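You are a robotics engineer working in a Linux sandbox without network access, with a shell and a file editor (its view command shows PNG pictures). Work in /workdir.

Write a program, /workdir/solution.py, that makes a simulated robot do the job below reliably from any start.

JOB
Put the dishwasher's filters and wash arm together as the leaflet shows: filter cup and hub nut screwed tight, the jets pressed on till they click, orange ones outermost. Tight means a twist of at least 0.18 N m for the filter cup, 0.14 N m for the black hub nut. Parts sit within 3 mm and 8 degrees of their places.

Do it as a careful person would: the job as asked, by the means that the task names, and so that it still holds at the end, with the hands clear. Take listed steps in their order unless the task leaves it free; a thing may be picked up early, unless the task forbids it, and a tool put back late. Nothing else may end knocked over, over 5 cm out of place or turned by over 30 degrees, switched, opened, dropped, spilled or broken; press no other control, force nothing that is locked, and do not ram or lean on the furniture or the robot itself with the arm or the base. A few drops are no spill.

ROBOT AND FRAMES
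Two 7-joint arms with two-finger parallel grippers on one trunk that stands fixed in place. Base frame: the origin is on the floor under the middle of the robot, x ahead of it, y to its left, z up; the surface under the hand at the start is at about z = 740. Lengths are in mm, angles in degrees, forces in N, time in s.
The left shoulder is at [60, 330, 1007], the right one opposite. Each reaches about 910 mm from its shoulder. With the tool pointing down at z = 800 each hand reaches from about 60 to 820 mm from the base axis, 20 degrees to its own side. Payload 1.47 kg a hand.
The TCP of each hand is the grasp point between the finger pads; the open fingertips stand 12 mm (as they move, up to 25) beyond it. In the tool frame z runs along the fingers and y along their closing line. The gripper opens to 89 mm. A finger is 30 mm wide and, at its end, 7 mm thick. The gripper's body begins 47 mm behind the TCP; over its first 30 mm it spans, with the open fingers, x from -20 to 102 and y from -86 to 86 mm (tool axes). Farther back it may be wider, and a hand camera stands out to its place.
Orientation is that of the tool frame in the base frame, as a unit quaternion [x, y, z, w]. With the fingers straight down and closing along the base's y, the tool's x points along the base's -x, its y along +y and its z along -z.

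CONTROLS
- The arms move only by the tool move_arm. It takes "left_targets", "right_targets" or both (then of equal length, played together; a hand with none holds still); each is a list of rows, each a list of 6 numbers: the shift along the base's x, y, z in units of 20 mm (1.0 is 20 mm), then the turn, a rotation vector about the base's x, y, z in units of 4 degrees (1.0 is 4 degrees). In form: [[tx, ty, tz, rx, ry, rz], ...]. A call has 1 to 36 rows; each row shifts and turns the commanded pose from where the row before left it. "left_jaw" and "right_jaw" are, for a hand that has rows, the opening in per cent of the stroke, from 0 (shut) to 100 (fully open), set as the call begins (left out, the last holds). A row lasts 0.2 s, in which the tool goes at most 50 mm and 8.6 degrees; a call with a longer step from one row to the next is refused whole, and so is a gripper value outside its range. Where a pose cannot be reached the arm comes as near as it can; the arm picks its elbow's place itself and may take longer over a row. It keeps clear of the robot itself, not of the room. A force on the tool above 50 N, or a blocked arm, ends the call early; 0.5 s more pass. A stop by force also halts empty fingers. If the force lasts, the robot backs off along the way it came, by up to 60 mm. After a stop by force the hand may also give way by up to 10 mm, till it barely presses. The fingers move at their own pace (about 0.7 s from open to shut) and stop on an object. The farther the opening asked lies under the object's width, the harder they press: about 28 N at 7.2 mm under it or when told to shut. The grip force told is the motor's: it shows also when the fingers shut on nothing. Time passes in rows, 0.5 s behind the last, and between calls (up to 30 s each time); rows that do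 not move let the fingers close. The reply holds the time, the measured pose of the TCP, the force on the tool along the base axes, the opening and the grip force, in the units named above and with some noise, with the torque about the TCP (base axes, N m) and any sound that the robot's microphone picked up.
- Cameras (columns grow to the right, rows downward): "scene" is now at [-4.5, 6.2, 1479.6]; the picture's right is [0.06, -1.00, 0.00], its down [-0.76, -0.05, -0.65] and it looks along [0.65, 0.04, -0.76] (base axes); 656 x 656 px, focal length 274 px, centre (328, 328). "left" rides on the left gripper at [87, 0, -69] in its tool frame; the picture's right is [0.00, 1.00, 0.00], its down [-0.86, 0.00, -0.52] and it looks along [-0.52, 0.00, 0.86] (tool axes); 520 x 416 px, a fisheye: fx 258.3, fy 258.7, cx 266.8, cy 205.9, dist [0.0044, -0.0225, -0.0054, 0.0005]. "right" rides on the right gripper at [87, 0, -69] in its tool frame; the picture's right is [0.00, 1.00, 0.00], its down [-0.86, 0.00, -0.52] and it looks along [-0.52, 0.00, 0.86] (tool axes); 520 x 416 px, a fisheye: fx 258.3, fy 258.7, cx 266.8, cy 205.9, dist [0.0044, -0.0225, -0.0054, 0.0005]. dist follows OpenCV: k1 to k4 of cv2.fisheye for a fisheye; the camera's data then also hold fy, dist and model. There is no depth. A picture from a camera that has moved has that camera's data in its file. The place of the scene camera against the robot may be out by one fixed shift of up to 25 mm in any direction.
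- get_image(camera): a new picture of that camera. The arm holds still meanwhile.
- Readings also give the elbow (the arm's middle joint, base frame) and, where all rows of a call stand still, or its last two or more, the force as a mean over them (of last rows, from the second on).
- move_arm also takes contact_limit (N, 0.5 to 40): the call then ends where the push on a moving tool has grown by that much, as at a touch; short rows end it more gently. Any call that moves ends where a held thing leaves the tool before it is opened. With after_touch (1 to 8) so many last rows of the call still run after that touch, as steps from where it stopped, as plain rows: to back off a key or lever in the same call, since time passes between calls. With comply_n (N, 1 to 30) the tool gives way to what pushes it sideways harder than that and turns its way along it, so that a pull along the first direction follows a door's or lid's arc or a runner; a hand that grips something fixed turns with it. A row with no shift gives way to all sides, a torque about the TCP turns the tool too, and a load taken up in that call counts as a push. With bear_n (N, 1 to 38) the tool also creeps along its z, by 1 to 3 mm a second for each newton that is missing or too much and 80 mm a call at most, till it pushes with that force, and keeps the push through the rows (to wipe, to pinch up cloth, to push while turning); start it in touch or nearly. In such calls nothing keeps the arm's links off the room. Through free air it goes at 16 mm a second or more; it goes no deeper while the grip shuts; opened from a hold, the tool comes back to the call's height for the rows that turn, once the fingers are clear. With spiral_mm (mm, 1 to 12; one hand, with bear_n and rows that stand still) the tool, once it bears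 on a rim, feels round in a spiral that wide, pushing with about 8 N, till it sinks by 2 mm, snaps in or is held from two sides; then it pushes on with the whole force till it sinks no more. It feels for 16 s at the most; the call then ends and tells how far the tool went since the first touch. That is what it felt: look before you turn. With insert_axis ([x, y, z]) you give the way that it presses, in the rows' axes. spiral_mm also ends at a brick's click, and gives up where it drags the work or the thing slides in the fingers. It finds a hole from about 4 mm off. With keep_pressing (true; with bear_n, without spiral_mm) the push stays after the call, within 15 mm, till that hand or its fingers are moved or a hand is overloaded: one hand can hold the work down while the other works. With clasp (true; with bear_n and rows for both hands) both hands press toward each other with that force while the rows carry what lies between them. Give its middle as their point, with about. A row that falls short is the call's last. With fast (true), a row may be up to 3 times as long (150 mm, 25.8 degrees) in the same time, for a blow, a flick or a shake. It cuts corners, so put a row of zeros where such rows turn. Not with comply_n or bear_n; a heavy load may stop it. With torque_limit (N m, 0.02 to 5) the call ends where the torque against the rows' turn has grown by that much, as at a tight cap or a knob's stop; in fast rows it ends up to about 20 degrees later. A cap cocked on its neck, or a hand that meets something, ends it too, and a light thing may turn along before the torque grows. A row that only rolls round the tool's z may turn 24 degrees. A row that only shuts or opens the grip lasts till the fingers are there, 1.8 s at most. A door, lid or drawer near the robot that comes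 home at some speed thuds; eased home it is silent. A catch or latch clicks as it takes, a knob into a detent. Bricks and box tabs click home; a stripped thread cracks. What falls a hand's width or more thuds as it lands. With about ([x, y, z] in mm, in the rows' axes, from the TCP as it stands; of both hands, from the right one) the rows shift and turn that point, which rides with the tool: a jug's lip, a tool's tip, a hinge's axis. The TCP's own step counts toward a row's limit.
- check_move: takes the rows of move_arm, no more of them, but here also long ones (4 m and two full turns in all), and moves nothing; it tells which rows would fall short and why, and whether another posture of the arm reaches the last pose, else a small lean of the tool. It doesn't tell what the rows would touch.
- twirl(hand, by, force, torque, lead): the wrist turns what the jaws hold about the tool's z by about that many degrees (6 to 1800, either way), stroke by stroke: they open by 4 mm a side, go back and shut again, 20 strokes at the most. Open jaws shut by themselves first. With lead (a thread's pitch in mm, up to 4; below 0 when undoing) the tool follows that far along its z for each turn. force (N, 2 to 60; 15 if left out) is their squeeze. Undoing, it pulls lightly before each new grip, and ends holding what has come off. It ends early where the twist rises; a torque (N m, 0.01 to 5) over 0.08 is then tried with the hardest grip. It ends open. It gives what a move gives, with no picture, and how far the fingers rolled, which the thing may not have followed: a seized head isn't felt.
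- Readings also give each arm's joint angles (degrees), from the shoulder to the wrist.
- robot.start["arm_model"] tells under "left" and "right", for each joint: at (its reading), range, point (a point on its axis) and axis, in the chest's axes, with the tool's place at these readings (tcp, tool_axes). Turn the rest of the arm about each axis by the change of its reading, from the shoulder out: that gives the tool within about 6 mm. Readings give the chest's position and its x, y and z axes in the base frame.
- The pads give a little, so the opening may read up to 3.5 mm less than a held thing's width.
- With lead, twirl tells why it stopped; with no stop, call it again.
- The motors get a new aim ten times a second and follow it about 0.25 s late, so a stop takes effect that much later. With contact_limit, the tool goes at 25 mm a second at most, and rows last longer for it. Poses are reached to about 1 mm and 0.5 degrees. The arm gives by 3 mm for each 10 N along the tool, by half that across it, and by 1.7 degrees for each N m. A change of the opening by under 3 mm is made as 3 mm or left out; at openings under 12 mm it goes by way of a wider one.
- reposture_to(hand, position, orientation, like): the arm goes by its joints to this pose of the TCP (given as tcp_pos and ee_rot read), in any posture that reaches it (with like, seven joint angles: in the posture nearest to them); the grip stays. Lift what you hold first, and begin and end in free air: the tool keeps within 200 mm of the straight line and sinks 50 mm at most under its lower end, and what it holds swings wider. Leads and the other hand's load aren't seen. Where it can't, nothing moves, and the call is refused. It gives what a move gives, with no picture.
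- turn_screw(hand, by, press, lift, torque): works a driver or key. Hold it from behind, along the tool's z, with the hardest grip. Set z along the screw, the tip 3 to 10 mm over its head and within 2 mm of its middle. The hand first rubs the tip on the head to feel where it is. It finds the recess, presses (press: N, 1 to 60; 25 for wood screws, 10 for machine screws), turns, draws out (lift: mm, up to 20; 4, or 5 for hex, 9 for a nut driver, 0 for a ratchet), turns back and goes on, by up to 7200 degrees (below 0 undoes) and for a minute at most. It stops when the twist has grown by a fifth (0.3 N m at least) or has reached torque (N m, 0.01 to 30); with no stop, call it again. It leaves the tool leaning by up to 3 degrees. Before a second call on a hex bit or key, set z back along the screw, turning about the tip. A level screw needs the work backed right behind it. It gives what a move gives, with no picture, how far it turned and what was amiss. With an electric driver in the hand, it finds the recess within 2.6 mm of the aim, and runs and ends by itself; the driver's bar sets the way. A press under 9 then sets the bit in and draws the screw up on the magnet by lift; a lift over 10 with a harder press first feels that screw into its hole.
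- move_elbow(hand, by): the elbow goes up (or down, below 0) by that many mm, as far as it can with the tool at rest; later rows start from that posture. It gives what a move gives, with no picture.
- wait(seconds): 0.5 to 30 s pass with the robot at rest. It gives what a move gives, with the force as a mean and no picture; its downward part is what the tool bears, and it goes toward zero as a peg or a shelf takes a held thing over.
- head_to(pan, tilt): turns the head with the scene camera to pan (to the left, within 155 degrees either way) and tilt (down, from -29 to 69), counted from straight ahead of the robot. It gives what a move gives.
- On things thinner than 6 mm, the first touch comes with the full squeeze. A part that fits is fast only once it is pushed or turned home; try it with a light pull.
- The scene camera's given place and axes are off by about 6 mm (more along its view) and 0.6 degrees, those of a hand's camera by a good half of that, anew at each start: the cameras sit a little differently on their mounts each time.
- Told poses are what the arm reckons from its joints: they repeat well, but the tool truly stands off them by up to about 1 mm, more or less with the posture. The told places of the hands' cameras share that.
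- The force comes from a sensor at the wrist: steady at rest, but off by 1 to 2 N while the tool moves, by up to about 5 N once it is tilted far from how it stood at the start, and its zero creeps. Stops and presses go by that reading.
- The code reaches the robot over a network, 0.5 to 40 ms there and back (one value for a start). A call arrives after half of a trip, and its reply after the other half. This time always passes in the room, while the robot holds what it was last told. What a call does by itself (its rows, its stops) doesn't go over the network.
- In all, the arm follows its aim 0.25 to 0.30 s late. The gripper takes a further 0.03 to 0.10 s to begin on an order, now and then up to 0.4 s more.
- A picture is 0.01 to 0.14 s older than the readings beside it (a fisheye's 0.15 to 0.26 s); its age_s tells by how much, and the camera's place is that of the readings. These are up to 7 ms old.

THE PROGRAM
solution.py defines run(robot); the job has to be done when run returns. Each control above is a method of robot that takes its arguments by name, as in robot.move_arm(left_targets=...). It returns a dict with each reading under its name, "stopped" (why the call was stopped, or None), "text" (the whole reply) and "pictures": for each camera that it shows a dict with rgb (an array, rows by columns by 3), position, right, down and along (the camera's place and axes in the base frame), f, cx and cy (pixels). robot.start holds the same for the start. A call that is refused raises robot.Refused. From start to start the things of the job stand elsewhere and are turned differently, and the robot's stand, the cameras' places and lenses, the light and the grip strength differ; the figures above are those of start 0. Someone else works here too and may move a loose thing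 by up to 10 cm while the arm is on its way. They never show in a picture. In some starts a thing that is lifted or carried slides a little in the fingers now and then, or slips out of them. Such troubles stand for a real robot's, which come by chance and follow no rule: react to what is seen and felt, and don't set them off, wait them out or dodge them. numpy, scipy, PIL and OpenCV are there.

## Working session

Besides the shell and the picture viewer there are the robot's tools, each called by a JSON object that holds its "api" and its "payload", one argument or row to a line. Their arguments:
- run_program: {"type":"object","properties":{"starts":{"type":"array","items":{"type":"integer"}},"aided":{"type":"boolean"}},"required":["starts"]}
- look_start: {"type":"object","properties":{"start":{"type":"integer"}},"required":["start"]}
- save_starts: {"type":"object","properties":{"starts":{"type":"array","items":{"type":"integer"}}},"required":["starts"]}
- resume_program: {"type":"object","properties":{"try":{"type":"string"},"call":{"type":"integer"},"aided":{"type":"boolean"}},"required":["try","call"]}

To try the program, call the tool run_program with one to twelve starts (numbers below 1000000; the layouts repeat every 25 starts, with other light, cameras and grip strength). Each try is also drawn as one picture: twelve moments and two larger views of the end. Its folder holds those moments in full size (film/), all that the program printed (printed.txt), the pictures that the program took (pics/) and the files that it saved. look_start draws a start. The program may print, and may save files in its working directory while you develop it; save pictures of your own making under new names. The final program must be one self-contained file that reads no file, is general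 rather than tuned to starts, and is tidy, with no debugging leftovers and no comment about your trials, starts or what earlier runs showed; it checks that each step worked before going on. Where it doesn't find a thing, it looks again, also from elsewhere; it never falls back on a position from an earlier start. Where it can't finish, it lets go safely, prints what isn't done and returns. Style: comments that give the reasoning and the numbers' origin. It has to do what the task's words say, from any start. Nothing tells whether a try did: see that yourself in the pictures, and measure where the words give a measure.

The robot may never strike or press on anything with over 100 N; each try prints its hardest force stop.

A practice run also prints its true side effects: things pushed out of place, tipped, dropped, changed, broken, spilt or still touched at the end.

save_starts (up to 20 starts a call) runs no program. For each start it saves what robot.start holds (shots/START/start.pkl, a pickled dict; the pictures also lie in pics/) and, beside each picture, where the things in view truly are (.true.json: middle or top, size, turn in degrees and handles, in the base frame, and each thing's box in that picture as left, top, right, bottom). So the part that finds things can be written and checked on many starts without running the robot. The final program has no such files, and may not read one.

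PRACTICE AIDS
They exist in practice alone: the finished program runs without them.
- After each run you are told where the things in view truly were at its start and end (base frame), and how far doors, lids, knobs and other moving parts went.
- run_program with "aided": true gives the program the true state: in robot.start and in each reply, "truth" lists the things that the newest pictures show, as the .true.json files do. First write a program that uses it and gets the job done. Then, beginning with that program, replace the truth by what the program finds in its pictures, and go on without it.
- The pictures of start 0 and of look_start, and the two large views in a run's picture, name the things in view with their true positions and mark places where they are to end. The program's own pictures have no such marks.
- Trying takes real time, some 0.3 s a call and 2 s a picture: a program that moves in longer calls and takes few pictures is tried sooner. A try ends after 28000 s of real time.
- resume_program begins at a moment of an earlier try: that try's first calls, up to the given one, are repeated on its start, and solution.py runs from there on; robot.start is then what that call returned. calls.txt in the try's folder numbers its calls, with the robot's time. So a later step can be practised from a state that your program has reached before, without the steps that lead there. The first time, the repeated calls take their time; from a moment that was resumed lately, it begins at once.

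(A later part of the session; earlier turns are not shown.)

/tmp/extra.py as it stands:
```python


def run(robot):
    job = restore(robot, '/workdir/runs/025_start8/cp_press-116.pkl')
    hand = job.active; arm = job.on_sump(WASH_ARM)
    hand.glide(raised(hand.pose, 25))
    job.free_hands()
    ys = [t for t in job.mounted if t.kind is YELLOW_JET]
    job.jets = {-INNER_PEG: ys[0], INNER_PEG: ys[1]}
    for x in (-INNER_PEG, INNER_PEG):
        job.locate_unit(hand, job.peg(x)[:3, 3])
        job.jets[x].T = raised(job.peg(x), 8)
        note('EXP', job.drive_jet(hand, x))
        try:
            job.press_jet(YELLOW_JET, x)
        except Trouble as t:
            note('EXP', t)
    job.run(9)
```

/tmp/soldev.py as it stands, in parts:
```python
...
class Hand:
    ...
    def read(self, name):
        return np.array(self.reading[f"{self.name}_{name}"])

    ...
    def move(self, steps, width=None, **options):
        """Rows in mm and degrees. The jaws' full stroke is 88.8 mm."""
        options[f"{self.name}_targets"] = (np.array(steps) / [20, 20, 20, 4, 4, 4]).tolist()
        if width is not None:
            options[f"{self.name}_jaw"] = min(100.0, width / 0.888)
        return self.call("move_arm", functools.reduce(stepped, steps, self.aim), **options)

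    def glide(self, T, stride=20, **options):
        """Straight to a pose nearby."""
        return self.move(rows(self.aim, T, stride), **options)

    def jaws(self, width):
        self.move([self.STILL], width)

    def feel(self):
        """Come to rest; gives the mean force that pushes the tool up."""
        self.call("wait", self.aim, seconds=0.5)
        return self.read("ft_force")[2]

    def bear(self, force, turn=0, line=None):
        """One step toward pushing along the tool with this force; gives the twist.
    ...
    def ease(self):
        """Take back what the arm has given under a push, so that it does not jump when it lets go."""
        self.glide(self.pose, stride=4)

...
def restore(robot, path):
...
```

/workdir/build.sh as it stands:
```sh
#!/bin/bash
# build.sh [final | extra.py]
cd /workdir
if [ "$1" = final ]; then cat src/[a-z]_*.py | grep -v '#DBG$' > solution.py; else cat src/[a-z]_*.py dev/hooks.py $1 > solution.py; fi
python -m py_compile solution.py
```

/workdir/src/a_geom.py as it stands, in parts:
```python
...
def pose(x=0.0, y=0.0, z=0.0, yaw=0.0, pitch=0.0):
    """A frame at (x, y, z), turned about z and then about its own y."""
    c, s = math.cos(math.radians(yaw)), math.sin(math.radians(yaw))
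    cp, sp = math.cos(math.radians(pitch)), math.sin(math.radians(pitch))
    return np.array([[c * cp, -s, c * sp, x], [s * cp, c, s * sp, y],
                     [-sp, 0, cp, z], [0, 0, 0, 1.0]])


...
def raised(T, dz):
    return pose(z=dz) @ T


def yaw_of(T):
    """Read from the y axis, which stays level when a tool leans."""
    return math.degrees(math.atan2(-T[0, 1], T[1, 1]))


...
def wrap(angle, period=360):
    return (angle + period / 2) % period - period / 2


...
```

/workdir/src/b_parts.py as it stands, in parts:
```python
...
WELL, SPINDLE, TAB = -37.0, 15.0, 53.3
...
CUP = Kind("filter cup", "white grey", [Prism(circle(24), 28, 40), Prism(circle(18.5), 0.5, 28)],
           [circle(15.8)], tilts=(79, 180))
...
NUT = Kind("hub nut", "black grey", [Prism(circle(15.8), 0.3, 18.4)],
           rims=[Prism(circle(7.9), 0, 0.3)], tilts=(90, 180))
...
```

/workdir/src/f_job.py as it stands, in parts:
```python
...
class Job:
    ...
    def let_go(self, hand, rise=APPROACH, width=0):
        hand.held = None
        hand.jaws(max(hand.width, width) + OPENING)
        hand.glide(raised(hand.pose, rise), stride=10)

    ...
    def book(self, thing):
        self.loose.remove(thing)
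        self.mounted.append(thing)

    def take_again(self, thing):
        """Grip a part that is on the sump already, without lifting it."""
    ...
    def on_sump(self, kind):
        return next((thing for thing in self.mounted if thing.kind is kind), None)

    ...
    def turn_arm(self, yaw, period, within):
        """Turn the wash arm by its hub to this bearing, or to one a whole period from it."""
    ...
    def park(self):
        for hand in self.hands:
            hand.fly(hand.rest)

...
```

```bash
cd /workdir; ./build.sh final; d=$(ls -d runs/* | tail -1); echo $d; cut -c1-220 $d/log.txt | head -50
```

```text
runs/042_start59
   0.0 CHECKPOINT 11
 900.6   locate wash arm (852.1,89.8,740.2;87.7) tilt 0.00 moved 0.20
 900.6 slide wash arm left Hold(x=115.7, tips=16, top=23, width=7.6) (852.1,89.8,740.2;87.7) by [-76.55 117.22] leans 35.00
 936.9   locate wash arm (777.6,207.1,740.0;88.0) tilt 0.00 moved 0.91
 947.3   locate wash arm (777.6,207.2,740.2;88.0) tilt 0.00 moved 0.10
 947.3 shift wash arm left 0.00 (777.6,207.2,740.2;88.0) to (608.9,413.0,768.5;-32.0) leans 4.00 4.00
 957.2   measure wash arm 1 0.75 (777.0,207.2,740.2;87.9)
 959.3   taken wash arm width 29.50 off [ 0.32 -0.   -0.01]
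 971.8   carried 25 top 800.45
 989.0   locate wash arm (712.3,350.7,740.2;148.0) tilt 0.00 moved 0.84
 989.0 fetch wash arm left turn 0
1000.5   measure screen 3 1.00 (673.8,189.5,780.2;-87.1) change [ 0.34 -0.06 -0.09 -0.   -0.   -0.13]
1000.5   sump (673.4,189.5,740.1;-87.1) spindle [674.11 174.5  740.06] screen [ 0.02  0.45 40.16  0.   -0.   -0.01]
1012.0   perched wash arm 0.97 0.83 (729.7,407.2,740.7;-31.9) tilt 0.56
1012.0   locate wash arm (729.7,407.2,740.7;-31.9) tilt 0.56 moved 59.21
1029.0   locate wash arm (730.0,407.6,740.5;-31.8) tilt 0.00 moved 0.41
1037.5   measure wash arm 1 1.00 (730.2,407.2,740.5;148.2)
1040.1   taken wash arm width 43.90 off [0.07 0.   0.29]
1053.8   carried 22 top 900.67
1054.8   inhand wash arm 0.91 slid 2.90 [ 0.57 -0.1   2.65  0.51 -0.01  0.07]
1054.8   base screen 1.00
1061.4   seated wash arm 0.00 0.00 off [0.12 0.15 1.06] F [0.1 0.1 0.5]
1074.0   measure screen 3 1.00 (674.0,189.6,780.3;-87.1) change [ 0.6   0.12  0.26  0.   -0.    0.04]
1074.0   sump (673.4,189.5,740.2;-87.1) spindle [674.2  174.56 740.21] screen [-0.03  0.53 40.11  0.   -0.   -0.04]
1074.0   arm 0.99 (674.5,174.5,823.3;-87.2) [ 0.31 -0.06  0.35  0.    0.   -0.17]
1074.0   CHECK wash arm [ 0.23  0.27  0.4  -0.55  0.09 -0.17] 0.99
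1074.0 CHECKPOINT 12
1074.0 fetch hub nut left turn 0
1088.1   locate hub nut (568.3,87.7,739.9;-13.8) tilt 0.00 moved 0.49
1098.2   measure hub nut 1 0.74 (568.1,88.0,739.9;46.2)
1100.8   taken hub nut width 31.70 off [ 0.33 -0.    0.16]
1120.8   carried 32 top 902.23
1121.8   inhand hub nut 0.78 slid 0.95 [-0.35 -0.    0.63 -0.12 -0.91  0.02]
1121.8   base wash arm 0.97
1125.7   seated hub nut 0.00 0.00 off [-0.22 -0.43 -0.84] F [-0.2 -0.3  0.4]
1125.7   screw range 180 55
1130.3   stroke 0 180 [ 0.   0.8 -1. ] [ 0.  -0.3 -0.5] [-0.01  0.01  0.03] False
1141.1   stroke 180 235 [-0.3  0.4 -2.4] [-0.3 -0.2  0.1] [0.03 0.01 0.01] False
1149.6   stroke 415 235 [-0.1  0.9 -3.9] [-0.4 -0.2  0. ] [0.02 0.05 0.05] False
1159.7   stroke 650 235 [-0.1  0.5 -5.7] [-0.1  0.1  0.1] [-0.01  0.03  0.04] False
1168.5   stroke 885 235 [-0.2  0.7 -7.3] [-0.3 -0.1  0. ] [-0.01 -0.13  0.05] False
1177.8   stroke 1121 235 [-0.3  0.6 -8.9] [-0.3 -0.1  0.3] [0.   0.03 0.03] False
1188.7   stroke 1356 235 [ -0.1   0.9 -10.4] [-0.7 -0.8  0. ] [0.02 0.   0.05] False
1199.2   stroke 1591 235 [  0.    0.1 -11.8] [-0.5  0.   0.1] [0.   0.05 0.04] False
1210.0   stroke 1826 226 [ -0.3   0.5 -13.8] [ 0.3 -0.6  0.2] [0.   0.01 0.04] False
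1225.3   stroke 2052 108 [ -0.2   0.  -14.1] [-0.2 -0.1  0. ] [-0.01  0.   -0.05] True
1274.4   tighten [-0.04  0.01  0.01  0.    0.01  0.06  0.02  0.04 -0.07 -0.08  0.02  0.08  0.18  0.12  0.2   0.14  0.14  0.17  0.2   0.09  0.13  0.2   0.25  0.16  0.18  0.12  0.11  0.09  0.18  0.16  0.24  0.17  0.15  0.1
  0.26  0.08  0.31  0.04  0.38  0.28]
1289.6   measure screen 3 1.00 (674.1,189.4,780.2;-87.2) change [ 0.67 -0.14 -0.01 -0.    0.   -0.11]
1289.6   sump (673.5,189.5,740.2;-87.2) spindle [674.22 174.52 740.18] screen [ 0.14  0.61 40.01  0.    0.    0.03]
```

```bash
cd /workdir; awk '$1>=1225 && $1<=1277' runs/042_start59/trace.txt | cut -c1-170; tail -3 runs/042_start59/calls.txt; ls runs/042_start59/cp*; grep tighten runs/041_*/log.txt | cut -c1-250
```

```text
1225.3   > l move [0.08, [0.0, 0.0, -0.6, 0.0, 0.0, -108.0]] (673.8,173.8,864.7;-121.6) e[0.0, 0.0, 0.0] F[-0.2, -0.1, 0.0] T[-0.01, 0.0, -0.05] w31.7 stopped in row 31 (
1225.3   stroke 2052 108 [ -0.2   0.  -14.1] [-0.2 -0.1  0. ] [-0.01  0.   -0.05] True
1226.5   > l move [[-1.2, 0.3, -4.2, 0.0, 0.0, 0.0]] (673.8,173.8,864.7;-121.6) e[1.2, -0.3, 4.2] F[-0.6, 0.4, 4.9] T[0.02, 0.11, -0.04] w31.7  
1227.7   > l move [[-0.9, 0.3, -2.7, 0.0, 0.0, 0.0]] (673.7,173.9,864.6;-121.4) e[2.0, -0.5, 6.8] F[0.5, -0.4, 7.6] T[-0.03, -0.01, 0.01] w31.7  
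1228.8   > l move [[-0.5, 0.1, -1.9, 0.0, 0.0, 0.0]] (673.7,173.9,864.6;-121.6) e[2.5, -0.6, 8.8] F[-1.4, 0.1, 10.8] T[-0.01, 0.07, 0.01] w31.7  
1230.0   > l move [[-0.5, 0.1, -1.0, 0.0, 0.0, -1.8]] (673.6,174.0,864.4;-123.2) e[2.8, -0.5, 9.5] F[0.0, 0.0, 11.4] T[-0.03, -0.03, 0.0] w31.7  
1231.2   > l move [[-0.2, 0.0, -0.8, 0.0, 0.0, -1.9]] (673.6,173.8,864.2;-125.3) e[3.0, -0.8, 10.1] F[-0.6, 0.4, 12.5] T[0.04, 0.05, 0.01] w31.7  
1232.3   > l move [[-0.2, 0.1, -0.4, 0.0, 0.0, -1.8]] (673.5,174.2,863.9;-127.0) e[3.1, -0.5, 10.2] F[0.4, -0.1, 11.9] T[0.0, 0.08, 0.06] w31.7  
1233.5   > l move [[-0.1, 0.0, -0.6, 0.0, 0.0, -1.4]] (673.5,174.3,863.7;-128.6) e[3.2, -0.4, 10.7] F[-0.2, 0.1, 12.7] T[0.02, 0.05, 0.02] w31.7  
1234.7   > l move [[-0.1, 0.0, -0.4, 0.0, 0.0, -1.8]] (673.4,174.2,863.7;-129.9) e[3.2, -0.6, 11.1] F[-0.4, -0.1, 13.0] T[0.01, 0.06, 0.04] w31.7  
1235.9   > l move [[-0.1, 0.0, -0.3, 0.0, 0.0, -1.6]] (673.4,174.2,863.5;-132.0) e[3.4, -0.6, 11.2] F[0.7, -0.3, 13.0] T[0.14, 0.19, -0.07] w31.7  
1237.1   > l move [[0.0, -0.0, -0.3, 0.0, 0.0, -2.0]] (673.3,174.0,863.4;-134.1) e[3.2, -0.7, 11.4] F[-1.2, 0.3, 14.6] T[0.16, 0.08, -0.08] w31.7  
1238.2   > l move [[-0.1, 0.0, 0.2, 0.0, 0.0, -2.0]] (673.3,174.0,863.2;-135.7) e[3.3, -0.8, 11.0] F[2.5, -0.3, 12.2] T[0.12, 0.02, 0.02] w31.7  
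1239.4   > l move [[0.2, -0.0, -0.5, 0.0, 0.0, -1.8]] (673.4,174.1,863.1;-137.8) e[3.2, -0.7, 11.4] F[1.8, -1.0, 11.9] T[0.12, 0.33, 0.08] w31.7  
1240.6   > l move [[0.1, -0.1, -0.6, 0.0, 0.0, -1.3]] (673.4,174.2,862.9;-138.7) e[3.1, -0.5, 11.9] F[0.1, -0.4, 13.7] T[0.14, 0.22, 0.18] w31.7  
1241.7   > l move [[0.0, -0.1, -0.1, 0.0, 0.0, -0.6]] (673.7,174.2,862.9;-139.3) e[3.4, -0.4, 11.9] F[0.3, -0.2, 13.2] T[0.18, 0.22, 0.12] w31.7  
1242.9   > l move [[-0.0, -0.0, -0.2, 0.0, 0.0, -1.0]] (673.7,174.3,862.8;-140.1) e[3.4, -0.3, 12.1] F[1.4, -0.5, 13.1] T[0.09, 0.08, 0.2] w31.7  
1244.1   > l move [[0.2, -0.1, -0.3, 0.0, 0.0, -0.6]] (673.8,174.3,862.7;-140.8) e[3.3, -0.2, 12.3] F[-1.0, -0.2, 14.6] T[0.15, 0.08, 0.14] w31.7  
1245.2   > l move [[-0.1, -0.0, 0.2, 0.0, 0.0, -0.8]] (673.8,174.2,862.6;-141.6) e[3.4, -0.3, 12.0] F[-1.4, 0.4, 14.5] T[-0.01, 0.06, 0.14] w31.7  
1246.4   > l move [[-0.1, 0.1, 0.2, 0.0, 0.0, -0.8]] (673.7,174.3,862.7;-142.3) e[3.4, -0.3, 11.9] F[2.0, -0.6, 13.7] T[0.17, 0.2, 0.17] w31.7  
1247.5   > l move [[0.3, -0.1, -0.1, 0.0, 0.0, -0.6]] (673.8,174.3,862.6;-143.2) e[3.2, -0.2, 11.9] F[-1.1, 0.2, 14.4] T[0.11, 0.06, 0.2] w31.7  
1248.7   > l move [[-0.1, 0.0, 0.1, 0.0, 0.0, -0.6]] (673.8,174.2,862.4;-143.7) e[3.3, -0.3, 11.6] F[-1.4, 0.5, 13.6] T[-0.01, 0.01, 0.09] w31.7  
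1249.9   > l move [[-0.2, 0.1, -0.1, 0.0, 0.0, -1.2]] (673.6,174.3,862.2;-144.6) e[3.4, -0.3, 11.5] F[1.8, 0.3, 11.9] T[-0.12, 0.12, 0.13] w31.7  
1251.0   > l move [[0.1, 0.1, -0.6, 0.0, 0.0, -0.9]] (673.6,174.2,862.1;-145.3) e[3.2, -0.5, 12.0] F[-2.3, 0.9, 14.3] T[-0.04, -0.04, 0.2] w31.7  
1252.2   > l move [[-0.3, 0.1, 0.1, 0.0, 0.0, -0.6]] (673.6,174.3,862.1;-146.0) e[3.5, -0.5, 12.0] F[1.0, 0.5, 13.3] T[0.04, 0.02, 0.25] w31.7  
1253.4   > l move [[0.1, 0.1, -0.2, 0.0, 0.0, 0.0]] (673.6,174.3,862.1;-146.0) e[3.4, -0.6, 12.2] F[0.6, 0.7, 13.5] T[0.0, 0.01, 0.16] w31.7  
1254.5   > l move [[0.1, 0.1, -0.2, 0.0, 0.0, -0.6]] (673.6,174.2,862.0;-146.6) e[3.3, -0.8, 12.2] F[-1.7, 1.0, 14.1] T[-0.05, -0.04, 0.18] w31.7  
1255.8   > l move [[-0.2, 0.1, 0.0, 0.0, 0.0, -0.6]] (673.6,174.1,861.9;-147.4) e[3.5, -1.0, 12.1] F[1.9, -0.1, 13.3] T[0.24, 0.18, 0.12] w31.7  
1257.0   > l move [[0.2, 0.0, -0.2, 0.0, 0.0, -1.0]] (673.6,174.1,861.8;-148.7) e[3.3, -1.0, 12.2] F[-1.1, 1.0, 14.7] T[0.15, 0.14, 0.11] w31.7  
1258.1   > l move [[-0.1, 0.1, 0.2, 0.0, 0.0, -1.0]] (673.6,174.1,861.8;-149.5) e[3.4, -1.2, 12.0] F[1.5, 0.3, 13.6] T[0.12, 0.08, 0.09] w31.7  
1259.3   > l move [[0.2, 0.1, -0.1, 0.0, 0.0, -1.2]] (673.6,174.1,861.8;-150.7) e[3.2, -1.3, 12.1] F[-1.4, 0.2, 14.6] T[0.15, 0.11, 0.18] w31.7  
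1260.5   > l move [[-0.1, 0.0, 0.2, 0.0, 0.0, -0.6]] (673.6,174.1,861.8;-151.0) e[3.3, -1.3, 11.9] F[-0.5, -0.9, 14.0] T[0.11, 0.08, 0.16] w31.7  
1261.6   > l move [[-0.0, -0.1, 0.0, 0.0, 0.0, -0.6]] (673.6,174.2,861.6;-151.9) e[3.3, -1.1, 11.7] F[-2.9, 0.6, 15.1] T[-0.03, -0.04, 0.24] w31.7  
1262.8   > l move [[-0.3, 0.1, 0.3, 0.0, 0.0, -0.6]] (673.6,174.3,861.5;-152.8) e[3.6, -1.0, 11.3] F[1.7, -1.0, 11.4] T[-0.18, -0.03, 0.17] w31.7  
1264.0   > l move [[0.1, -0.1, -0.8, 0.0, 0.0, -0.6]] (673.6,174.3,861.5;-153.0) e[3.6, -0.9, 12.1] F[0.2, 0.1, 12.9] T[-0.01, -0.01, 0.15] w31.7  
1265.1   > l move [[-0.0, 0.0, -0.3, 0.0, 0.0, -0.7]] (673.6,174.3,861.4;-153.8) e[3.6, -1.0, 12.3] F[1.4, -0.7, 13.2] T[0.27, 0.11, 0.14] w31.7  
1266.3   > l move [[0.2, -0.1, -0.2, 0.0, 0.0, -0.8]] (673.6,174.2,861.3;-154.5) e[3.4, -1.0, 12.4] F[-0.6, 0.4, 14.3] T[-0.04, 0.17, 0.26] w31.7  
1267.4   > l move [[-0.0, 0.1, 0.1, 0.0, 0.0, 0.0]] (673.6,174.2,861.3;-154.6) e[3.5, -1.0, 12.4] F[-1.6, 0.7, 14.4] T[0.04, 0.04, 0.24] w31.7  
1268.6   > l move [[-0.2, 0.1, 0.1, 0.0, 0.0, -0.6]] (673.6,174.3,861.3;-155.0) e[3.6, -1.0, 12.2] F[1.8, -1.0, 13.1] T[0.1, 0.1, 0.26] w31.7  
1269.8   > l move [[0.2, -0.1, -0.3, 0.0, 0.0, 0.0]] (673.7,174.3,861.2;-155.5) e[3.5, -0.9, 12.4] F[-1.3, 0.3, 14.0] T[0.02, 0.01, 0.08] w31.7  
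1270.9   > l move [[-0.2, 0.0, 0.0, 0.0, 0.0, -1.3]] (673.6,174.4,861.1;-156.2) e[3.6, -0.9, 12.3] F[1.1, -0.2, 13.1] T[0.21, -0.01, 0.31] w31.7  
1272.1   > l move [[0.1, -0.0, -0.3, 0.0, 0.0, 0.0]] (673.6,174.3,861.1;-156.7) e[3.5, -1.0, 12.6] F[-1.4, 0.6, 14.3] T[0.01, 0.12, 0.04] w31.7  
1273.3   > l move [[-0.2, 0.1, 0.1, 0.0, 0.0, -1.6]] (673.4,174.3,860.9;-157.4) e[3.4, -1.0, 12.3] F[-1.2, -0.5, 14.3] T[0.06, 0.08, 0.38] w31.7  
1274.4   > l move [[-0.1, -0.1, 0.1, 0.0, 0.0, 0.0]] (673.4,174.3,860.9;-158.1) e[3.5, -0.9, 12.2] F[0.0, -0.2, 13.9] T[-0.15, 0.04, 0.28] w31.7  
1274.4   tighten [-0.04  0.01  0.01  0.    0.01  0.06  0.02  0.04 -0.07 -0.08  0.02  0.08  0.18  0.12  0.2   0.14  0.14  0.17  0.2   0.09  0.13  0.2   0.25  0.16  0.18  0
1275.8   > l move [[3.5, -0.9, 12.2, -0.3, -0.7, 0.5]] (673.4,174.4,860.9;-158.0) e[0.0, 0.1, -0.0] F[1.1, -0.4, 0.0] T[0.15, -0.02, 0.07] w31.7  
1276.8   > l move [[0.0, 0.0, 0.0, 0.0, 0.0, 0.0], 49.211711711711715] (673.3,174.3,860.8;-158.0) e[-0.1, -0.0, -0.1] F[0.1, 0.1, -0.2] T[-0.03, 0.04, 0.03] w43.2  
917 1289.6 s wait
918 1289.7 s get_image
919 1292.5 s reposture_to
runs/042_start59/cp_11.pkl
runs/042_start59/cp_12.pkl
runs/041_start45/log.txt: 395.0   tighten [-0.01 -0.05 -0.05  0.01  0.    0.39  0.22  0.45  0.38]
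runs/041_start45/log.txt: 883.8   tighten [-0.01 -0.01  0.    0.08  0.13  0.03  0.15  0.16  0.1   0.13  0.2   0.19  0.17  0.22  0.19  0.21  0.23  0.13  0.23  0.24  0.23  0.24  0.03  0.22  0.08  0.25  0.2   0.21  0.19  0.17  0.17  0.18  0.16  0.28  0.
runs/041_start47/log.txt: 504.3   tighten [0.03 0.02 0.01 0.06 0.34 0.3 ]
runs/041_start47/log.txt:1065.1   tighten [-0.1  -0.05 -0.01  0.07  0.12  0.13  0.13  0.15  0.15  0.16  0.17  0.17  0.17  0.18  0.18  0.2   0.19  0.2   0.18  0.22  0.22  0.22  0.23  0.24  0.22  0.23  0.22  0.23  0.22  0.23]
runs/041_start47/log.txt:1079.6   tighten [-0.05 -0.04 -0.01  0.2   0.21  0.33  0.29]
runs/041_start48/log.txt: 406.4   tighten [-0.42 -0.19 -0.15  0.48  0.52]
runs/041_start48/log.txt: 833.4   tighten [-0.06 -0.02  0.    0.09  0.1   0.11  0.12  0.1   0.11  0.13  0.15  0.14  0.15  0.15  0.17  0.16  0.17  0.17  0.16  0.19  0.19  0.2   0.19  0.21  0.21  0.22  0.2   0.23  0.24  0.24  0.23  0.23  0.25  0.2   0.
runs/041_start52/log.txt: 410.8   tighten [-0.06 -0.09  0.01  0.67  0.61]
runs/041_start52/log.txt: 798.1   tighten [-0.09 -0.08 -0.04  0.05  0.07  0.07 -0.01  0.12  0.01  0.05  0.07  0.07  0.15  0.14  0.08  0.03  0.09  0.1   0.11  0.07  0.14  0.2   0.12  0.21  0.21  0.07  0.15  0.22  0.19  0.17  0.16  0.23  0.34  0.33]
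runs/041_start53/log.txt: 427.9   tighten [-0.1  -0.13  0.01  0.43  0.4 ]
runs/041_start53/log.txt: 910.5   tighten [-0.01 -0.02 -0.04  0.12  0.11  0.13  0.12  0.14  0.14  0.14  0.13  0.14  0.13  0.18  0.17  0.18  0.19  0.17  0.18  0.17  0.2   0.21  0.2   0.2   0.07  0.21  0.22  0.21  0.18  0.16  0.19  0.2   0.21  0.16  0.
runs/041_start55/log.txt: 411.2   tighten [-0.11 -0.12  0.12  0.32  0.07  0.37  0.36]
runs/041_start55/log.txt: 817.9   tighten [-0.09 -0.09 -0.1   0.11  0.14  0.13  0.1   0.16  0.15  0.17  0.15  0.17  0.18  0.18  0.17  0.18  0.19  0.18  0.18  0.19  0.22  0.17  0.21  0.15  0.22  0.19  0.21  0.21  0.23  0.25  0.24  0.25  0.23  0.25  0.
runs/041_start59/log.txt: 548.9   tighten [ 0.18 -0.03  0.23  0.21  0.31  0.43]
runs/041_start62/log.txt: 336.2   tighten [ 0.01  0.04 -0.1   0.38  0.42]
runs/041_start62/log.txt: 782.4   tighten [-0.08 -0.05 -0.02  0.1   0.11  0.11  0.14  0.12  0.14  0.14  0.14  0.16  0.16  0.16  0.15  0.16  0.19  0.19  0.19  0.2   0.2   0.21  0.21  0.22  0.2   0.21  0.17  0.21  0.2   0.21]
runs/041_start62/log.txt: 796.3   tighten [0.05 0.07 0.07 0.2  0.31 0.31]
```

```bash
cd /workdir; cat > dev/xbreak.py <<'E'
def run(robot):
    job = restore(robot, '/workdir/runs/042_start59/cp_12.pkl')
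    nut = [t for t in job.loose if t.kind is NUT][0]
    nut.T = job.sump.T @ pose(SPINDLE, 0, 98.5); job.book(nut)
    for thing in (nut, job.on_sump(CUP)):
        if thing is not nut:
            job.turn_arm(yaw_of(job.sump.T) + 90, 180, 8)
        hand = job.take_again(thing)
        zero = np.mean([hand.feel() * 0 + hand.read('ft_torque')[2] for _ in range(3)])
        felt = [hand.bear(8) for _ in range(3)]
        y0 = yaw_of(hand.pose)
        for _ in range(24):
            hand.bear(8, 0.7); hand.feel(); felt.append(hand.read('ft_torque')[2])
        print(thing.kind.name, 'zero', round(zero, 2), 'undoing twist', np.round(felt, 2).tolist(), 'turned', round(yaw_of(hand.pose) - y0, 1))
        hand.ease(); job.let_go(hand)
    job.park()
E
./build.sh dev/xbreak.py
```

```text
(no output)
```

{"api": "resume_program", "payload": {
  "try": "042_start59",
  "call": 919
}}

```text
start 59: the program ran to its end; ended at 1481 s after 160 calls; force stops 0; side effects: none; picture: runs/043_start59/film.png
truly, at the start (base frame, mm): dishwasher sump middle [742.0, 103.0, 796.0], turned -31.0 degrees; steel filter screen middle [754.0, 354.0, 750.0], turned 157.0 degrees; blue strainer middle [479.0, 304.0, 754.0], turned 161.0 degrees; green bearing ring middle [567.0, 357.0, 744.0], turned 76.0 degrees; white wash arm middle [682.0, -202.0, 751.0], turned 80.0 degrees; filter cup middle [502.0, 160.0, 760.0], turned 77.0 degrees; black hub nut middle [568.0, 87.0, 749.0], turned 16.0 degrees; yellow jet middle [567.0, 34.0, 747.0], turned 50.0 degrees; yellow jet middle [588.0, -73.0, 747.0], turned -121.0 degrees; orange jet middle [778.0, -166.0, 747.0], turned 32.0 degrees; orange jet middle [489.0, -98.0, 747.0], turned 177.0 degrees
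truly, at the end (base frame, mm): dishwasher sump middle [674.0, 178.0, 796.0], turned -87.0 degrees; steel filter screen middle [674.0, 189.0, 790.0], turned -87.0 degrees; blue strainer middle [672.0, 226.0, 795.0], turned -73.0 degrees; green bearing ring middle [674.0, 174.0, 818.0], turned 7.0 degrees; white wash arm middle [674.0, 175.0, 834.0], turned 3.0 degrees; filter cup middle [672.0, 226.0, 774.0], turned 156.0 degrees; black hub nut middle [674.0, 174.0, 848.0], turned -112.0 degrees; yellow jet middle [567.0, 34.0, 747.0], turned 50.0 degrees; yellow jet middle [588.0, -73.0, 747.0], turned -121.0 degrees; orange jet middle [778.0, -166.0, 747.0], turned 32.0 degrees; orange jet middle [489.0, -98.0, 747.0], turned 177.0 degrees
hub nut zero 0.06 undoing twist [0.1, 0.07, 0.07, -0.04, 0.02, -0.06, -0.17, 0.0, 0.01, -0.14, -0.06, -0.06, -0.06, -0.12, -0.19, -0.16, -0.13, -0.19, -0.21, -0.02, -0.2, -0.13, -0.14, -0.06, -0.13, -0.08, -0.06] turned 16.5
filter cup zero 0.22 undoing twist [0.26, 0.23, 0.25, -0.01, -0.04, -0.01, 0.07, -0.04, 0.02, 0.0, 0.0, -0.02, 0.0, 0.0, -0.01, 0.01, 0.0, -0.03, -0.03, -0.01, -0.03, -0.02, -0.03, -0.04, -0.02, -0.03, -0.02] turned 16.6
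```

```bash
cd /workdir; ./build.sh final
```

```text
(no output)
```

```bash
cd /workdir; awk '$1>=300 && $1<=341' runs/041_start62/trace.txt | cut -c1-330; grep -n " 33[6-9]\.\| 34[0-1]\." runs/041_start62/calls.txt; awk '$1>=530 && $1<=553' runs/041_start59/trace.txt | cut -c1-200
```

```text
 300.6   > l move [0.08, [0.0, 0.0, -1.1, 0.0, 0.0, -100.0]] (409.8,36.7,811.4;-1.6) e[0.0, 0.0, 0.1] F[-0.1, 0.1, -0.2] T[0.0, -0.01, 0.0] w48.0  
 300.6   stroke 35 100 [ 0.   0.  -1.4] [-0.1  0.1 -0.2] [ 0.   -0.01  0.  ] False
 301.6   > l move [[0.0, 0.0, 0.0, 0.0, 0.0, 0.0], 63.06306306306306] (409.8,36.7,811.4;-1.6) e[0.0, 0.0, 0.1] F[0.2, 0.0, -0.1] T[0.01, 0.03, 0.0] w56.1  
 303.1   > l move [[0.0, 0.0, -0.0, 0.0, 0.0, 100.4]] (409.7,37.1,811.3;99.1) e[-0.1, 0.4, 0.0] F[0.0, -0.2, -0.5] T[0.04, 0.01, 0.01] w56.1  
 304.7   > l move [[0.0, 0.0, 0.0, 0.0, 0.0, 0.0], 0.0] (409.8,37.1,811.4;99.1) e[0.0, 0.4, 0.1] F[0.5, -0.1, 0.3] T[0.02, 0.09, 0.03] w46.8  
 306.3   > l move [0.08, [0.0, 0.0, -0.7, 0.0, 0.0, -62.8]] (410.0,37.0,810.5;35.9) e[0.2, 0.3, -0.1] F[0.3, 0.4, 0.1] T[0.02, -0.01, -0.01] w46.8  
 306.3   stroke 135 63 [ 0.2  0.3 -2.3] [0.3 0.4 0.1] [ 0.02 -0.01 -0.01] False
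 310.2   > l move [0.08, [0.0, 0.0, -0.4, 0.0, 0.0, -36.8]] (409.9,36.8,810.1;-0.6) e[0.1, 0.1, -0.1] F[0.3, -1.3, 0.1] T[0.29, 0.03, 0.03] w46.8  
 310.2   stroke 198 37 [ 0.1  0.1 -2.7] [ 0.3 -1.3  0.1] [0.29 0.03 0.03] False
 311.2   > l move [[0.0, 0.0, 0.0, 0.0, 0.0, 0.0], 63.06306306306306] (409.9,37.3,811.3;-0.6) e[0.1, 0.6, 1.1] F[0.3, 0.0, -0.2] T[0.02, 0.05, 0.0] w56.1  
 312.8   > l move [[0.0, 0.0, -0.0, 0.0, 0.0, 99.7]] (410.1,36.9,810.3;99.2) e[0.3, 0.2, 0.1] F[0.2, 0.0, -0.3] T[0.0, 0.04, 0.01] w56.1  
 314.3   > l move [[0.0, 0.0, 0.0, 0.0, 0.0, 0.0], 0.0] (409.6,36.5,810.5;99.1) e[-0.2, -0.2, 0.3] F[0.1, -0.4, -0.3] T[0.05, 0.03, 0.01] w47.7  
 322.9   > l move [0.08, [0.0, 0.0, -1.1, 0.0, 0.0, -100.0]] (409.3,37.0,809.2;-1.0) e[-0.5, 0.3, 0.1] F[-2.3, 0.3, -0.3] T[-0.02, 0.05, 0.02] w47.7  
 322.9   stroke 235 100 [-0.5  0.3 -3.6] [-2.3  0.3 -0.3] [-0.02  0.05  0.02] False
 323.8   > l move [[0.0, 0.0, 0.0, 0.0, 0.0, 0.0], 63.06306306306306] (410.2,36.9,810.4;-1.0) e[0.4, 0.2, 1.3] F[0.5, -0.4, -0.4] T[0.08, 0.07, 0.02] w56.4  
 325.4   > l move [[0.0, 0.0, -0.0, 0.0, 0.0, 100.1]] (410.0,37.3,810.4;99.3) e[0.2, 0.6, 1.3] F[-0.2, -0.3, -0.3] T[0.07, -0.03, -0.01] w56.4  
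 327.1   > l move [[0.0, 0.0, 0.0, 0.0, 0.0, 0.0], 0.0] (409.7,37.0,810.6;99.2) e[-0.1, 0.3, 1.5] F[-0.1, -0.1, 0.4] T[0.03, -0.01, 0.01] w48.0  
 330.3   > l move [0.08, [0.0, 0.0, -1.1, 0.0, 0.0, -100.0]] (409.7,37.0,810.2;69.7) e[0.0, 0.0, 0.0] F[-0.6, 0.4, 1.3] T[0.02, 0.04, -0.23] w48.0 stopped in row 12 (left hand): the torque grew by the amount asked; th 
 330.3   stroke 335 100 [-0.1  0.3 -2.6] [-0.6  0.4  1.3] [ 0.02  0.04 -0.23] True
 331.5   > l move [[-1.3, 1.1, -3.8, 0.0, 0.0, 0.0]] (409.7,37.0,810.1;70.0) e[1.3, -1.1, 3.7] F[0.0, -0.6, 4.5] T[-0.08, -0.28, 0.01] w48.0  
 332.6   > l move [[-0.9, 0.7, -2.8, 0.0, 0.0, 0.0]] (409.7,36.8,809.9;70.0) e[2.2, -2.0, 6.4] F[0.6, -0.8, 7.1] T[-0.12, -0.33, 0.04] w48.0  
 333.8   > l move [[-0.6, 0.4, -2.1, 0.0, 0.0, 0.0]] (409.6,36.8,809.8;70.2) e[2.7, -2.4, 8.3] F[-0.8, 1.3, 13.3] T[-0.03, -0.07, -0.1] w48.0  
 335.0   > l move [[-0.2, 0.2, -0.2, 0.0, 0.0, -2.0]] (409.6,36.8,809.8;69.1) e[2.9, -2.6, 8.5] F[-0.1, 0.8, 12.5] T[-0.08, -0.07, 0.38] w48.0  
 336.2   > l move [[-0.1, 0.2, -0.4, 0.0, 0.0, 0.0]] (409.6,36.8,809.7;69.0) e[3.0, -2.9, 8.9] F[-0.9, 0.1, 14.7] T[-0.01, 0.08, 0.42] w48.0  
 336.2   tighten [ 0.01  0.04 -0.1   0.38  0.42]
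 337.3   > l move [[3.0, -2.9, 8.9, -0.4, -0.4, 1.2]] (409.6,36.8,809.7;69.1) e[0.0, 0.0, 0.0] F[1.5, -0.1, 1.0] T[0.21, 0.45, -0.19] w48.0  
 338.3   > l move [[0.0, 0.0, 0.0, 0.0, 0.0, 0.0], 67.56756756756756] (409.3,36.1,809.6;69.4) e[-0.3, -0.7, -0.1] F[0.2, 0.0, 0.1] T[0.02, 0.03, 0.0] w60.0  
 339.5   > l move [[-0.3, -0.7, 29.9, -0.1, 0.1, 0.4]] (409.6,35.9,840.4;69.9) e[0.3, -0.2, 0.8] F[0.5, -0.1, -0.4] T[0.02, 0.07, 0.0] w60.0  
240:240 336.2 s move_arm
241:241 337.3 s move_arm
242:242 338.3 s move_arm
243:243 339.5 s move_arm
244:244 341.2 s reposture_to
 537.8   > l move [0.08, [0.0, 0.0, -1.1, 0.0, 0.0, -100.0]] (671.2,226.3,809.8;-136.8) e[0.0, 0.0, 0.0] F[0.1, -0.5, 0.1] T[0.34, 0.51, 0.02] w47.2 stopped in row 34 (left hand): the torque grew by t
 537.8   stroke 265 100 [-0.3  0.2 -3.2] [ 0.1 -0.5  0.1] [0.34 0.51 0.02] True
 538.8   > l move [[0.0, 0.0, 0.0, 0.0, 0.0, 0.0], 63.06306306306306] (671.3,226.4,809.9;-136.7) e[0.1, 0.1, 0.1] F[0.0, -0.1, -0.1] T[0.01, 0.0, 0.03] w56.3  
 540.4   > l move [[0.3, -0.2, -0.8, 0.0, 0.0, 99.4]] (671.7,226.1,808.9;-37.1) e[0.2, -0.0, -0.1] F[-0.2, -0.2, 0.1] T[0.02, -0.02, 0.02] w56.3  
 541.9   > l move [[0.0, 0.0, 0.0, 0.0, 0.0, 0.0], 0.0] (672.0,226.2,809.4;-37.1) e[0.5, 0.1, 0.4] F[-0.1, -0.5, 0.0] T[0.39, -0.31, 0.27] w48.1  
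 543.1   > l move [[-1.3, 0.1, -4.2, 0.0, 0.0, 0.0]] (671.9,226.2,809.4;-37.1) e[1.7, -0.0, 4.6] F[-2.5, 0.6, 6.9] T[0.03, 0.09, 0.18] w48.1  
 544.3   > l move [[-1.0, 0.2, -2.1, 0.0, 0.0, 0.0]] (671.8,226.2,809.4;-37.1) e[2.6, -0.2, 6.8] F[-2.2, -0.2, 9.0] T[0.01, 0.02, -0.03] w48.1  
 545.4   > l move [[-0.7, 0.0, -1.5, 0.0, 0.0, 0.0]] (671.8,226.2,809.3;-37.1) e[3.3, -0.3, 8.2] F[-0.2, -0.5, 9.2] T[0.13, -0.03, 0.23] w48.1  
 546.6   > l move [[-0.4, -0.0, -1.4, 0.0, 0.0, -0.6]] (671.8,226.2,809.3;-37.1) e[3.7, -0.3, 9.6] F[-1.1, 0.0, 11.2] T[-0.24, 0.17, 0.21] w48.1  
 547.8   > l move [[-0.4, 0.0, -0.8, 0.0, 0.0, -0.7]] (671.8,226.2,809.2;-37.4) e[4.1, -0.3, 10.3] F[0.3, -0.2, 11.9] T[-0.19, 0.09, 0.31] w48.1  
 548.9   > l move [[-0.1, -0.0, -0.6, 0.0, 0.0, 0.0]] (671.8,226.2,809.2;-37.7) e[4.2, -0.3, 11.0] F[-0.5, -0.3, 13.3] T[0.0, 0.05, 0.43] w48.1  
 548.9   tighten [ 0.18 -0.03  0.23  0.21  0.31  0.43]
 550.1   > l move [[4.2, -0.3, 11.0, -0.3, -0.8, 1.1]] (671.8,226.2,809.2;-37.7) e[-0.0, -0.0, 0.0] F[-0.1, 0.0, 0.2] T[0.02, -0.02, -0.05] w48.1  
 551.0   > l move [[0.0, 0.0, 0.0, 0.0, 0.0, 0.0], 67.68018018018019] (671.8,226.2,809.2;-37.7) e[-0.0, -0.0, 0.0] F[0.1, 0.1, 0.2] T[-0.03, 0.03, 0.02] w59.9  
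 552.4   > l move [[-0.0, -0.0, 30.0, 0.0, 0.1, 0.0]] (671.7,226.1,839.4;-37.7) e[-0.1, -0.1, 0.2] F[0.0, 0.1, 0.0] T[-0.03, 0.0, 0.03] w59.9  
```

```bash
cd /workdir; grep -v "pic \|repo" runs/043_start59/trace.txt | cut -c1-170 | awk 'NR>8' | grep -v "^ *[0-9.]* *\(measure\|sump\|arm\)" | sed -n '1,12p;64,100p'
```

```text
1304.4   > l move [5, [0.0, 0.0, -30.0, 0.0, 0.0, 0.0]] (674.0,174.3,866.3;-162.1) e[-0.2, -0.2, -0.0] F[0.1, -0.2, -0.1] T[0.02, 0.02, 0.03] w43.2  
1305.9   > l move [[0.0, 0.0, 0.0, 0.0, 0.0, 0.0], 0.0] (673.9,174.4,866.5;-162.1) e[-0.3, -0.1, 0.2] F[-0.3, 0.3, 0.0] T[0.02, 0.02, 0.05] w31.7  
1307.0   > l wait [0.5] (673.9,174.4,866.5;-162.1) e[-0.3, -0.1, 0.2] F[-0.3, 0.5, 0.0] T[0.02, 0.02, 0.05] w31.7  
1308.0   > l wait [0.5] (673.9,174.4,866.5;-162.1) e[-0.3, -0.1, 0.2] F[-0.1, 0.5, 0.1] T[0.05, 0.03, 0.06] w31.7  
1309.0   > l wait [0.5] (673.9,174.4,866.5;-162.1) e[-0.3, -0.1, 0.2] F[-0.2, 0.6, 0.0] T[0.04, 0.02, 0.06] w31.7  
1310.0   > l wait [0.5] (673.9,174.4,866.5;-162.1) e[-0.3, -0.1, 0.2] F[-0.1, 0.5, 0.0] T[0.05, 0.03, 0.06] w31.7  
1311.2   > l move [[-0.7, 0.3, -2.4, 0.0, 0.0, 0.0]] (673.9,174.4,866.5;-162.1) e[0.4, -0.3, 2.6] F[-0.9, -0.6, 2.6] T[0.1, 0.07, 0.1] w31.7  
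1312.4   > l move [[-0.6, 0.0, -1.6, 0.0, 0.0, 0.0]] (673.8,174.4,866.5;-162.1) e[0.9, -0.4, 4.2] F[-0.3, -0.4, 4.4] T[0.15, 0.08, 0.07] w31.7  
1313.5   > l move [[-0.4, 0.0, -1.1, 0.0, 0.0, 0.0]] (673.8,174.4,866.5;-162.1) e[1.3, -0.4, 5.3] F[-1.4, 0.1, 5.9] T[0.1, 0.09, 0.07] w31.7  
1314.7   > l move [[-0.4, 0.1, -0.6, 0.0, 0.0, 0.7]] (673.7,174.4,866.5;-161.8) e[1.6, -0.5, 5.9] F[0.7, -0.4, 6.5] T[0.17, 0.13, -0.07] w31.7  
1315.7   > l wait [0.5] (673.7,174.4,866.5;-161.8) e[1.6, -0.5, 5.9] F[0.5, -0.4, 6.6] T[0.19, 0.12, -0.04] w31.7  
1316.9   > l move [[-0.0, -0.0, -0.4, 0.0, 0.0, 0.7]] (673.7,174.4,866.5;-161.2) e[1.6, -0.4, 6.3] F[0.3, -0.1, 6.6] T[0.11, 0.07, -0.17] w31.7  
1376.8   > l wait [0.5] (673.8,175.0,848.7;-92.5) e[-0.2, 0.5, -0.3] F[0.2, 0.0, 0.1] T[0.0, 0.05, 0.03] w43.9  
1379.2   > l move [[0.0, 0.0, 0.0, 0.0, 0.0, -84.9]] (674.0,175.2,848.7;-177.3) e[-0.0, 0.7, -0.3] F[0.2, -0.5, 0.3] T[-0.04, 0.03, 0.02] w43.9  
1380.2   > l move [[0.0, 0.0, 0.0, 0.0, 0.0, 0.0], 62.95045045045045] (673.9,175.2,848.6;-177.3) e[-0.1, 0.7, -0.4] F[0.3, 0.1, 0.0] T[-0.03, 0.07, 0.03] w55.6  
1381.3   > l move [[-0.1, 0.7, 29.6, -0.1, -0.1, -0.0]] (673.7,175.0,879.3;-177.3) e[-0.2, -0.2, 0.7] F[0.2, 0.1, 0.0] T[-0.02, 0.05, 0.01] w55.6  
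1385.0   > l wait [0.5] (674.3,174.7,900.3;-74.1) e[0.2, 0.2, 0.3] F[0.3, 0.0, 0.0] T[-0.01, 0.06, 0.01] w55.6  
1389.2   > l wait [0.5] (674.4,174.4,900.1;165.9) e[0.3, -0.1, 0.1] F[0.2, 0.2, -0.1] T[-0.03, 0.05, 0.02] w55.6  
1393.4   > l wait [0.5] (674.3,174.2,900.2;45.9) e[0.2, -0.3, 0.2] F[0.0, 0.0, -0.1] T[-0.01, 0.02, 0.02] w55.6  
1394.7   > l wait [0.5] (674.3,174.2,900.2;45.9) e[0.2, -0.3, 0.2] F[0.0, 0.1, -0.2] T[-0.02, 0.03, 0.02] w55.6  
1398.9   > l wait [0.5] (674.3,174.2,900.2;165.6) e[0.1, -0.1, 0.2] F[0.1, 0.2, 0.0] T[-0.05, 0.03, 0.03] w55.6  
1403.1   > l wait [0.5] (673.8,174.5,900.3;-74.2) e[-0.4, 0.2, 0.3] F[0.1, 0.0, -0.3] T[-0.01, 0.02, 0.02] w55.6  
1404.9   > l move [[0.0, 0.0, 0.0, 0.0, 0.0, 0.0], 66.44144144144144] (673.8,174.4,900.3;-74.2) e[-0.4, 0.1, 0.3] F[0.1, 0.0, -0.2] T[-0.01, 0.04, 0.02] w58.3  
1410.4   > l move [5, [0.0, -0.1, -30.0, 0.0, 0.0, 0.0]] (671.4,226.9,809.0;-87.2) e[-0.3, -0.0, 0.3] F[0.4, -0.2, 0.0] T[0.01, 0.07, 0.02] w58.3  
1411.9   > l move [[0.0, 0.0, 0.0, 0.0, 0.0, 0.0], 0.0] (671.4,226.9,809.1;-87.2) e[-0.3, -0.0, 0.4] F[0.8, -0.3, 0.9] T[0.1, 0.58, 0.07] w47.2  
1413.0   > l wait [0.5] (671.4,226.9,809.1;-87.1) e[-0.3, -0.0, 0.4] F[-0.2, -0.3, 0.0] T[-0.07, -0.48, 0.14] w47.2  
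1414.0   > l wait [0.5] (671.3,226.9,809.0;-87.1) e[-0.4, -0.0, 0.3] F[0.9, -0.5, 0.0] T[-0.03, -0.12, 0.17] w47.2  
1415.0   > l wait [0.5] (671.3,226.9,809.0;-87.0) e[-0.4, -0.0, 0.3] F[-1.3, -0.1, 0.0] T[-0.08, -0.45, 0.25] w47.2  
1416.0   > l wait [0.5] (671.3,226.9,808.9;-86.9) e[-0.4, -0.0, 0.2] F[-2.4, 0.3, 0.5] T[-0.09, -0.32, 0.24] w46.8  
1417.2   > l move [[-1.0, 0.2, -2.3, 0.0, 0.0, 0.0]] (671.3,226.9,808.7;-86.9) e[0.6, -0.2, 2.2] F[0.8, 0.2, 3.7] T[0.07, 0.35, 0.26] w46.8  
1418.3   > l move [[-0.3, 0.1, -1.3, 0.0, 0.0, 0.0]] (671.3,226.9,808.6;-86.9) e[0.9, -0.3, 3.4] F[-0.6, 0.5, 5.4] T[-0.01, 0.04, 0.23] w46.8  
1419.5   > l move [[-0.3, 0.1, -0.8, 0.0, 0.0, 0.0]] (671.2,226.9,808.5;-86.9) e[1.1, -0.4, 4.1] F[-0.6, -0.5, 5.2] T[-0.1, -0.31, 0.25] w46.8  
1420.7   > l move [[-0.3, -0.0, -0.8, 0.0, 0.0, 0.7]] (671.3,226.9,808.6;-86.7) e[1.5, -0.3, 5.0] F[2.0, -0.5, 6.4] T[0.03, 0.17, -0.08] w46.8  
1421.7   > l wait [0.5] (671.2,226.9,808.6;-86.6) e[1.4, -0.3, 5.0] F[1.2, -0.4, 7.0] T[0.03, 0.16, -0.01] w46.8  
1422.9   > l move [[0.1, -0.1, -0.3, 0.0, 0.0, 0.7]] (671.3,227.0,808.5;-86.4) e[1.4, -0.2, 5.2] F[1.7, -0.3, 6.1] T[0.01, -0.04, -0.12] w46.8  
1423.9   > l wait [0.5] (671.3,227.0,808.5;-86.2) e[1.4, -0.2, 5.2] F[1.2, -0.3, 7.2] T[0.05, 0.28, -0.04] w46.8  
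1425.1   > l move [[0.1, -0.0, -0.2, 0.0, 0.0, 0.7]] (671.3,227.0,808.4;-85.4) e[1.3, -0.1, 5.4] F[-0.9, -0.1, 7.6] T[0.01, 0.19, -0.12] w46.8  
1426.1   > l wait [0.5] (671.3,227.0,808.3;-85.4) e[1.3, -0.1, 5.3] F[-1.4, -0.2, 8.2] T[0.05, 0.27, -0.01] w46.8  
1427.3   > l move [[-0.2, -0.0, 0.1, 0.0, 0.0, 0.7]] (671.2,227.1,808.3;-84.7) e[1.4, 0.0, 5.2] F[1.2, -0.3, 7.1] T[0.06, 0.17, -0.13] w46.8  
1428.3   > l wait [0.5] (671.2,227.1,808.2;-84.4) e[1.4, 0.0, 5.1] F[0.7, -0.6, 7.3] T[0.07, -0.01, 0.07] w46.4  
1429.4   > l move [[0.1, -0.1, -0.2, 0.0, 0.0, 0.7]] (671.4,226.9,808.1;-84.0) e[1.6, -0.1, 5.2] F[-1.5, 0.8, 8.8] T[0.11, 0.48, -0.05] w46.4  
1430.5   > l wait [0.5] (671.4,226.9,808.1;-83.8) e[1.6, -0.1, 5.2] F[0.1, 0.8, 6.1] T[-0.05, 0.04, -0.04] w46.4  
1431.6   > l move [[-0.1, 0.1, -0.6, 0.0, 0.0, 0.7]] (671.3,226.9,808.0;-82.9) e[1.6, -0.2, 5.7] F[2.6, -1.0, 6.7] T[0.09, 0.35, 0.02] w46.4  
1432.7   > l wait [0.5] (671.3,226.9,808.0;-82.9) e[1.6, -0.2, 5.7] F[2.8, -1.0, 6.2] T[0.04, 0.23, 0.02] w46.4  
1433.8   > l move [[0.3, -0.1, -0.5, 0.0, 0.0, 0.7]] (671.4,226.9,808.0;-82.5) e[1.4, -0.1, 6.2] F[-2.1, 0.6, 8.6] T[0.05, -0.07, 0.0] w46.4  
1434.8   > l wait [0.5] (671.4,226.9,808.0;-82.5) e[1.4, -0.1, 6.2] F[-3.1, 0.7, 9.5] T[0.06, 0.01, 0.0] w46.4  
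1436.0   > l move [[-0.3, 0.1, 0.5, 0.0, 0.0, 0.7]] (671.3,226.9,808.0;-81.9) e[1.7, -0.2, 5.8] F[2.1, -0.9, 6.7] T[0.05, 0.3, 0.0] w46.4  
1437.0   > l wait [0.5] (671.3,226.9,808.0;-81.9) e[1.7, -0.2, 5.8] F[2.1, -0.8, 6.7] T[0.04, 0.28, 0.0] w46.4  
1438.2   > l move [[0.2, -0.1, -0.4, 0.0, 0.0, 0.7]] (671.4,226.9,807.9;-80.9) e[1.6, -0.1, 6.1] F[-1.9, 0.4, 9.4] T[0.06, 0.3, -0.01] w46.4  
```

```bash
cd /workdir; cat > dev/xcup.py <<'E'
def run(robot):
    job = restore(robot, '/workdir/runs/041_start62/cp_4.pkl')
    hand = job.hands[0]
    def truth():
        r = robot.get_image(camera='left')
        t = {x['name']: x for x in r['truth']}
        return t
    def show(tag):
        t = truth(); c = t.get('filter cup'); s = t.get('dishwasher sump')
        print(f"{tag:8s} hand {yaw_of(hand.pose):7.1f} lag {wrap(yaw_of(hand.aim) - yaw_of(hand.pose)):5.1f} z {hand.pose[2,3]:.1f} F {hand.read('ft_force')[2]:5.1f} T {hand.read('ft_torque').tolist()} w {hand.width} cup {c and (c['yaw'], c['centre'][2])} sump {s and s['yaw']} {hand.reading.get('heard') or ''}")
    print(truth().get('filter cup'))
    show('free')
    hand.glide(raised(hand.pose, -30), stride=5); show('down')
    hand.jaws(0); hand.feel(); show('grip')
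    for _ in range(3): hand.bear(14)
    hand.feel(); show('bear')
    for _ in range(10):
        hand.bear(14, 0.4); hand.feel(); show('undo')
    hand.move([[0, 0, 0.02, 0, 0, 2]] * 10); hand.feel(); show('undo20')
    for _ in range(9):
        hand.bear(14, -2); hand.feel(); show('on')
    for _ in range(22):
        hand.bear(14, -0.6); hand.feel(); show('on')
        if hand.read('ft_torque')[2] > 0.7: break
    hand.ease(); show('ease')
    hand.jaws(60); show('open')
    for torque in (0.25, 0.5):
        hand.reading = robot.twirl(hand='left', by=60, force=40, torque=torque, lead=4); hand.aim = hand.pose
        print(hand.reading['text'][:900]); show('twirl')
E
./build.sh dev/xcup.py
```

```text
(no output)
```

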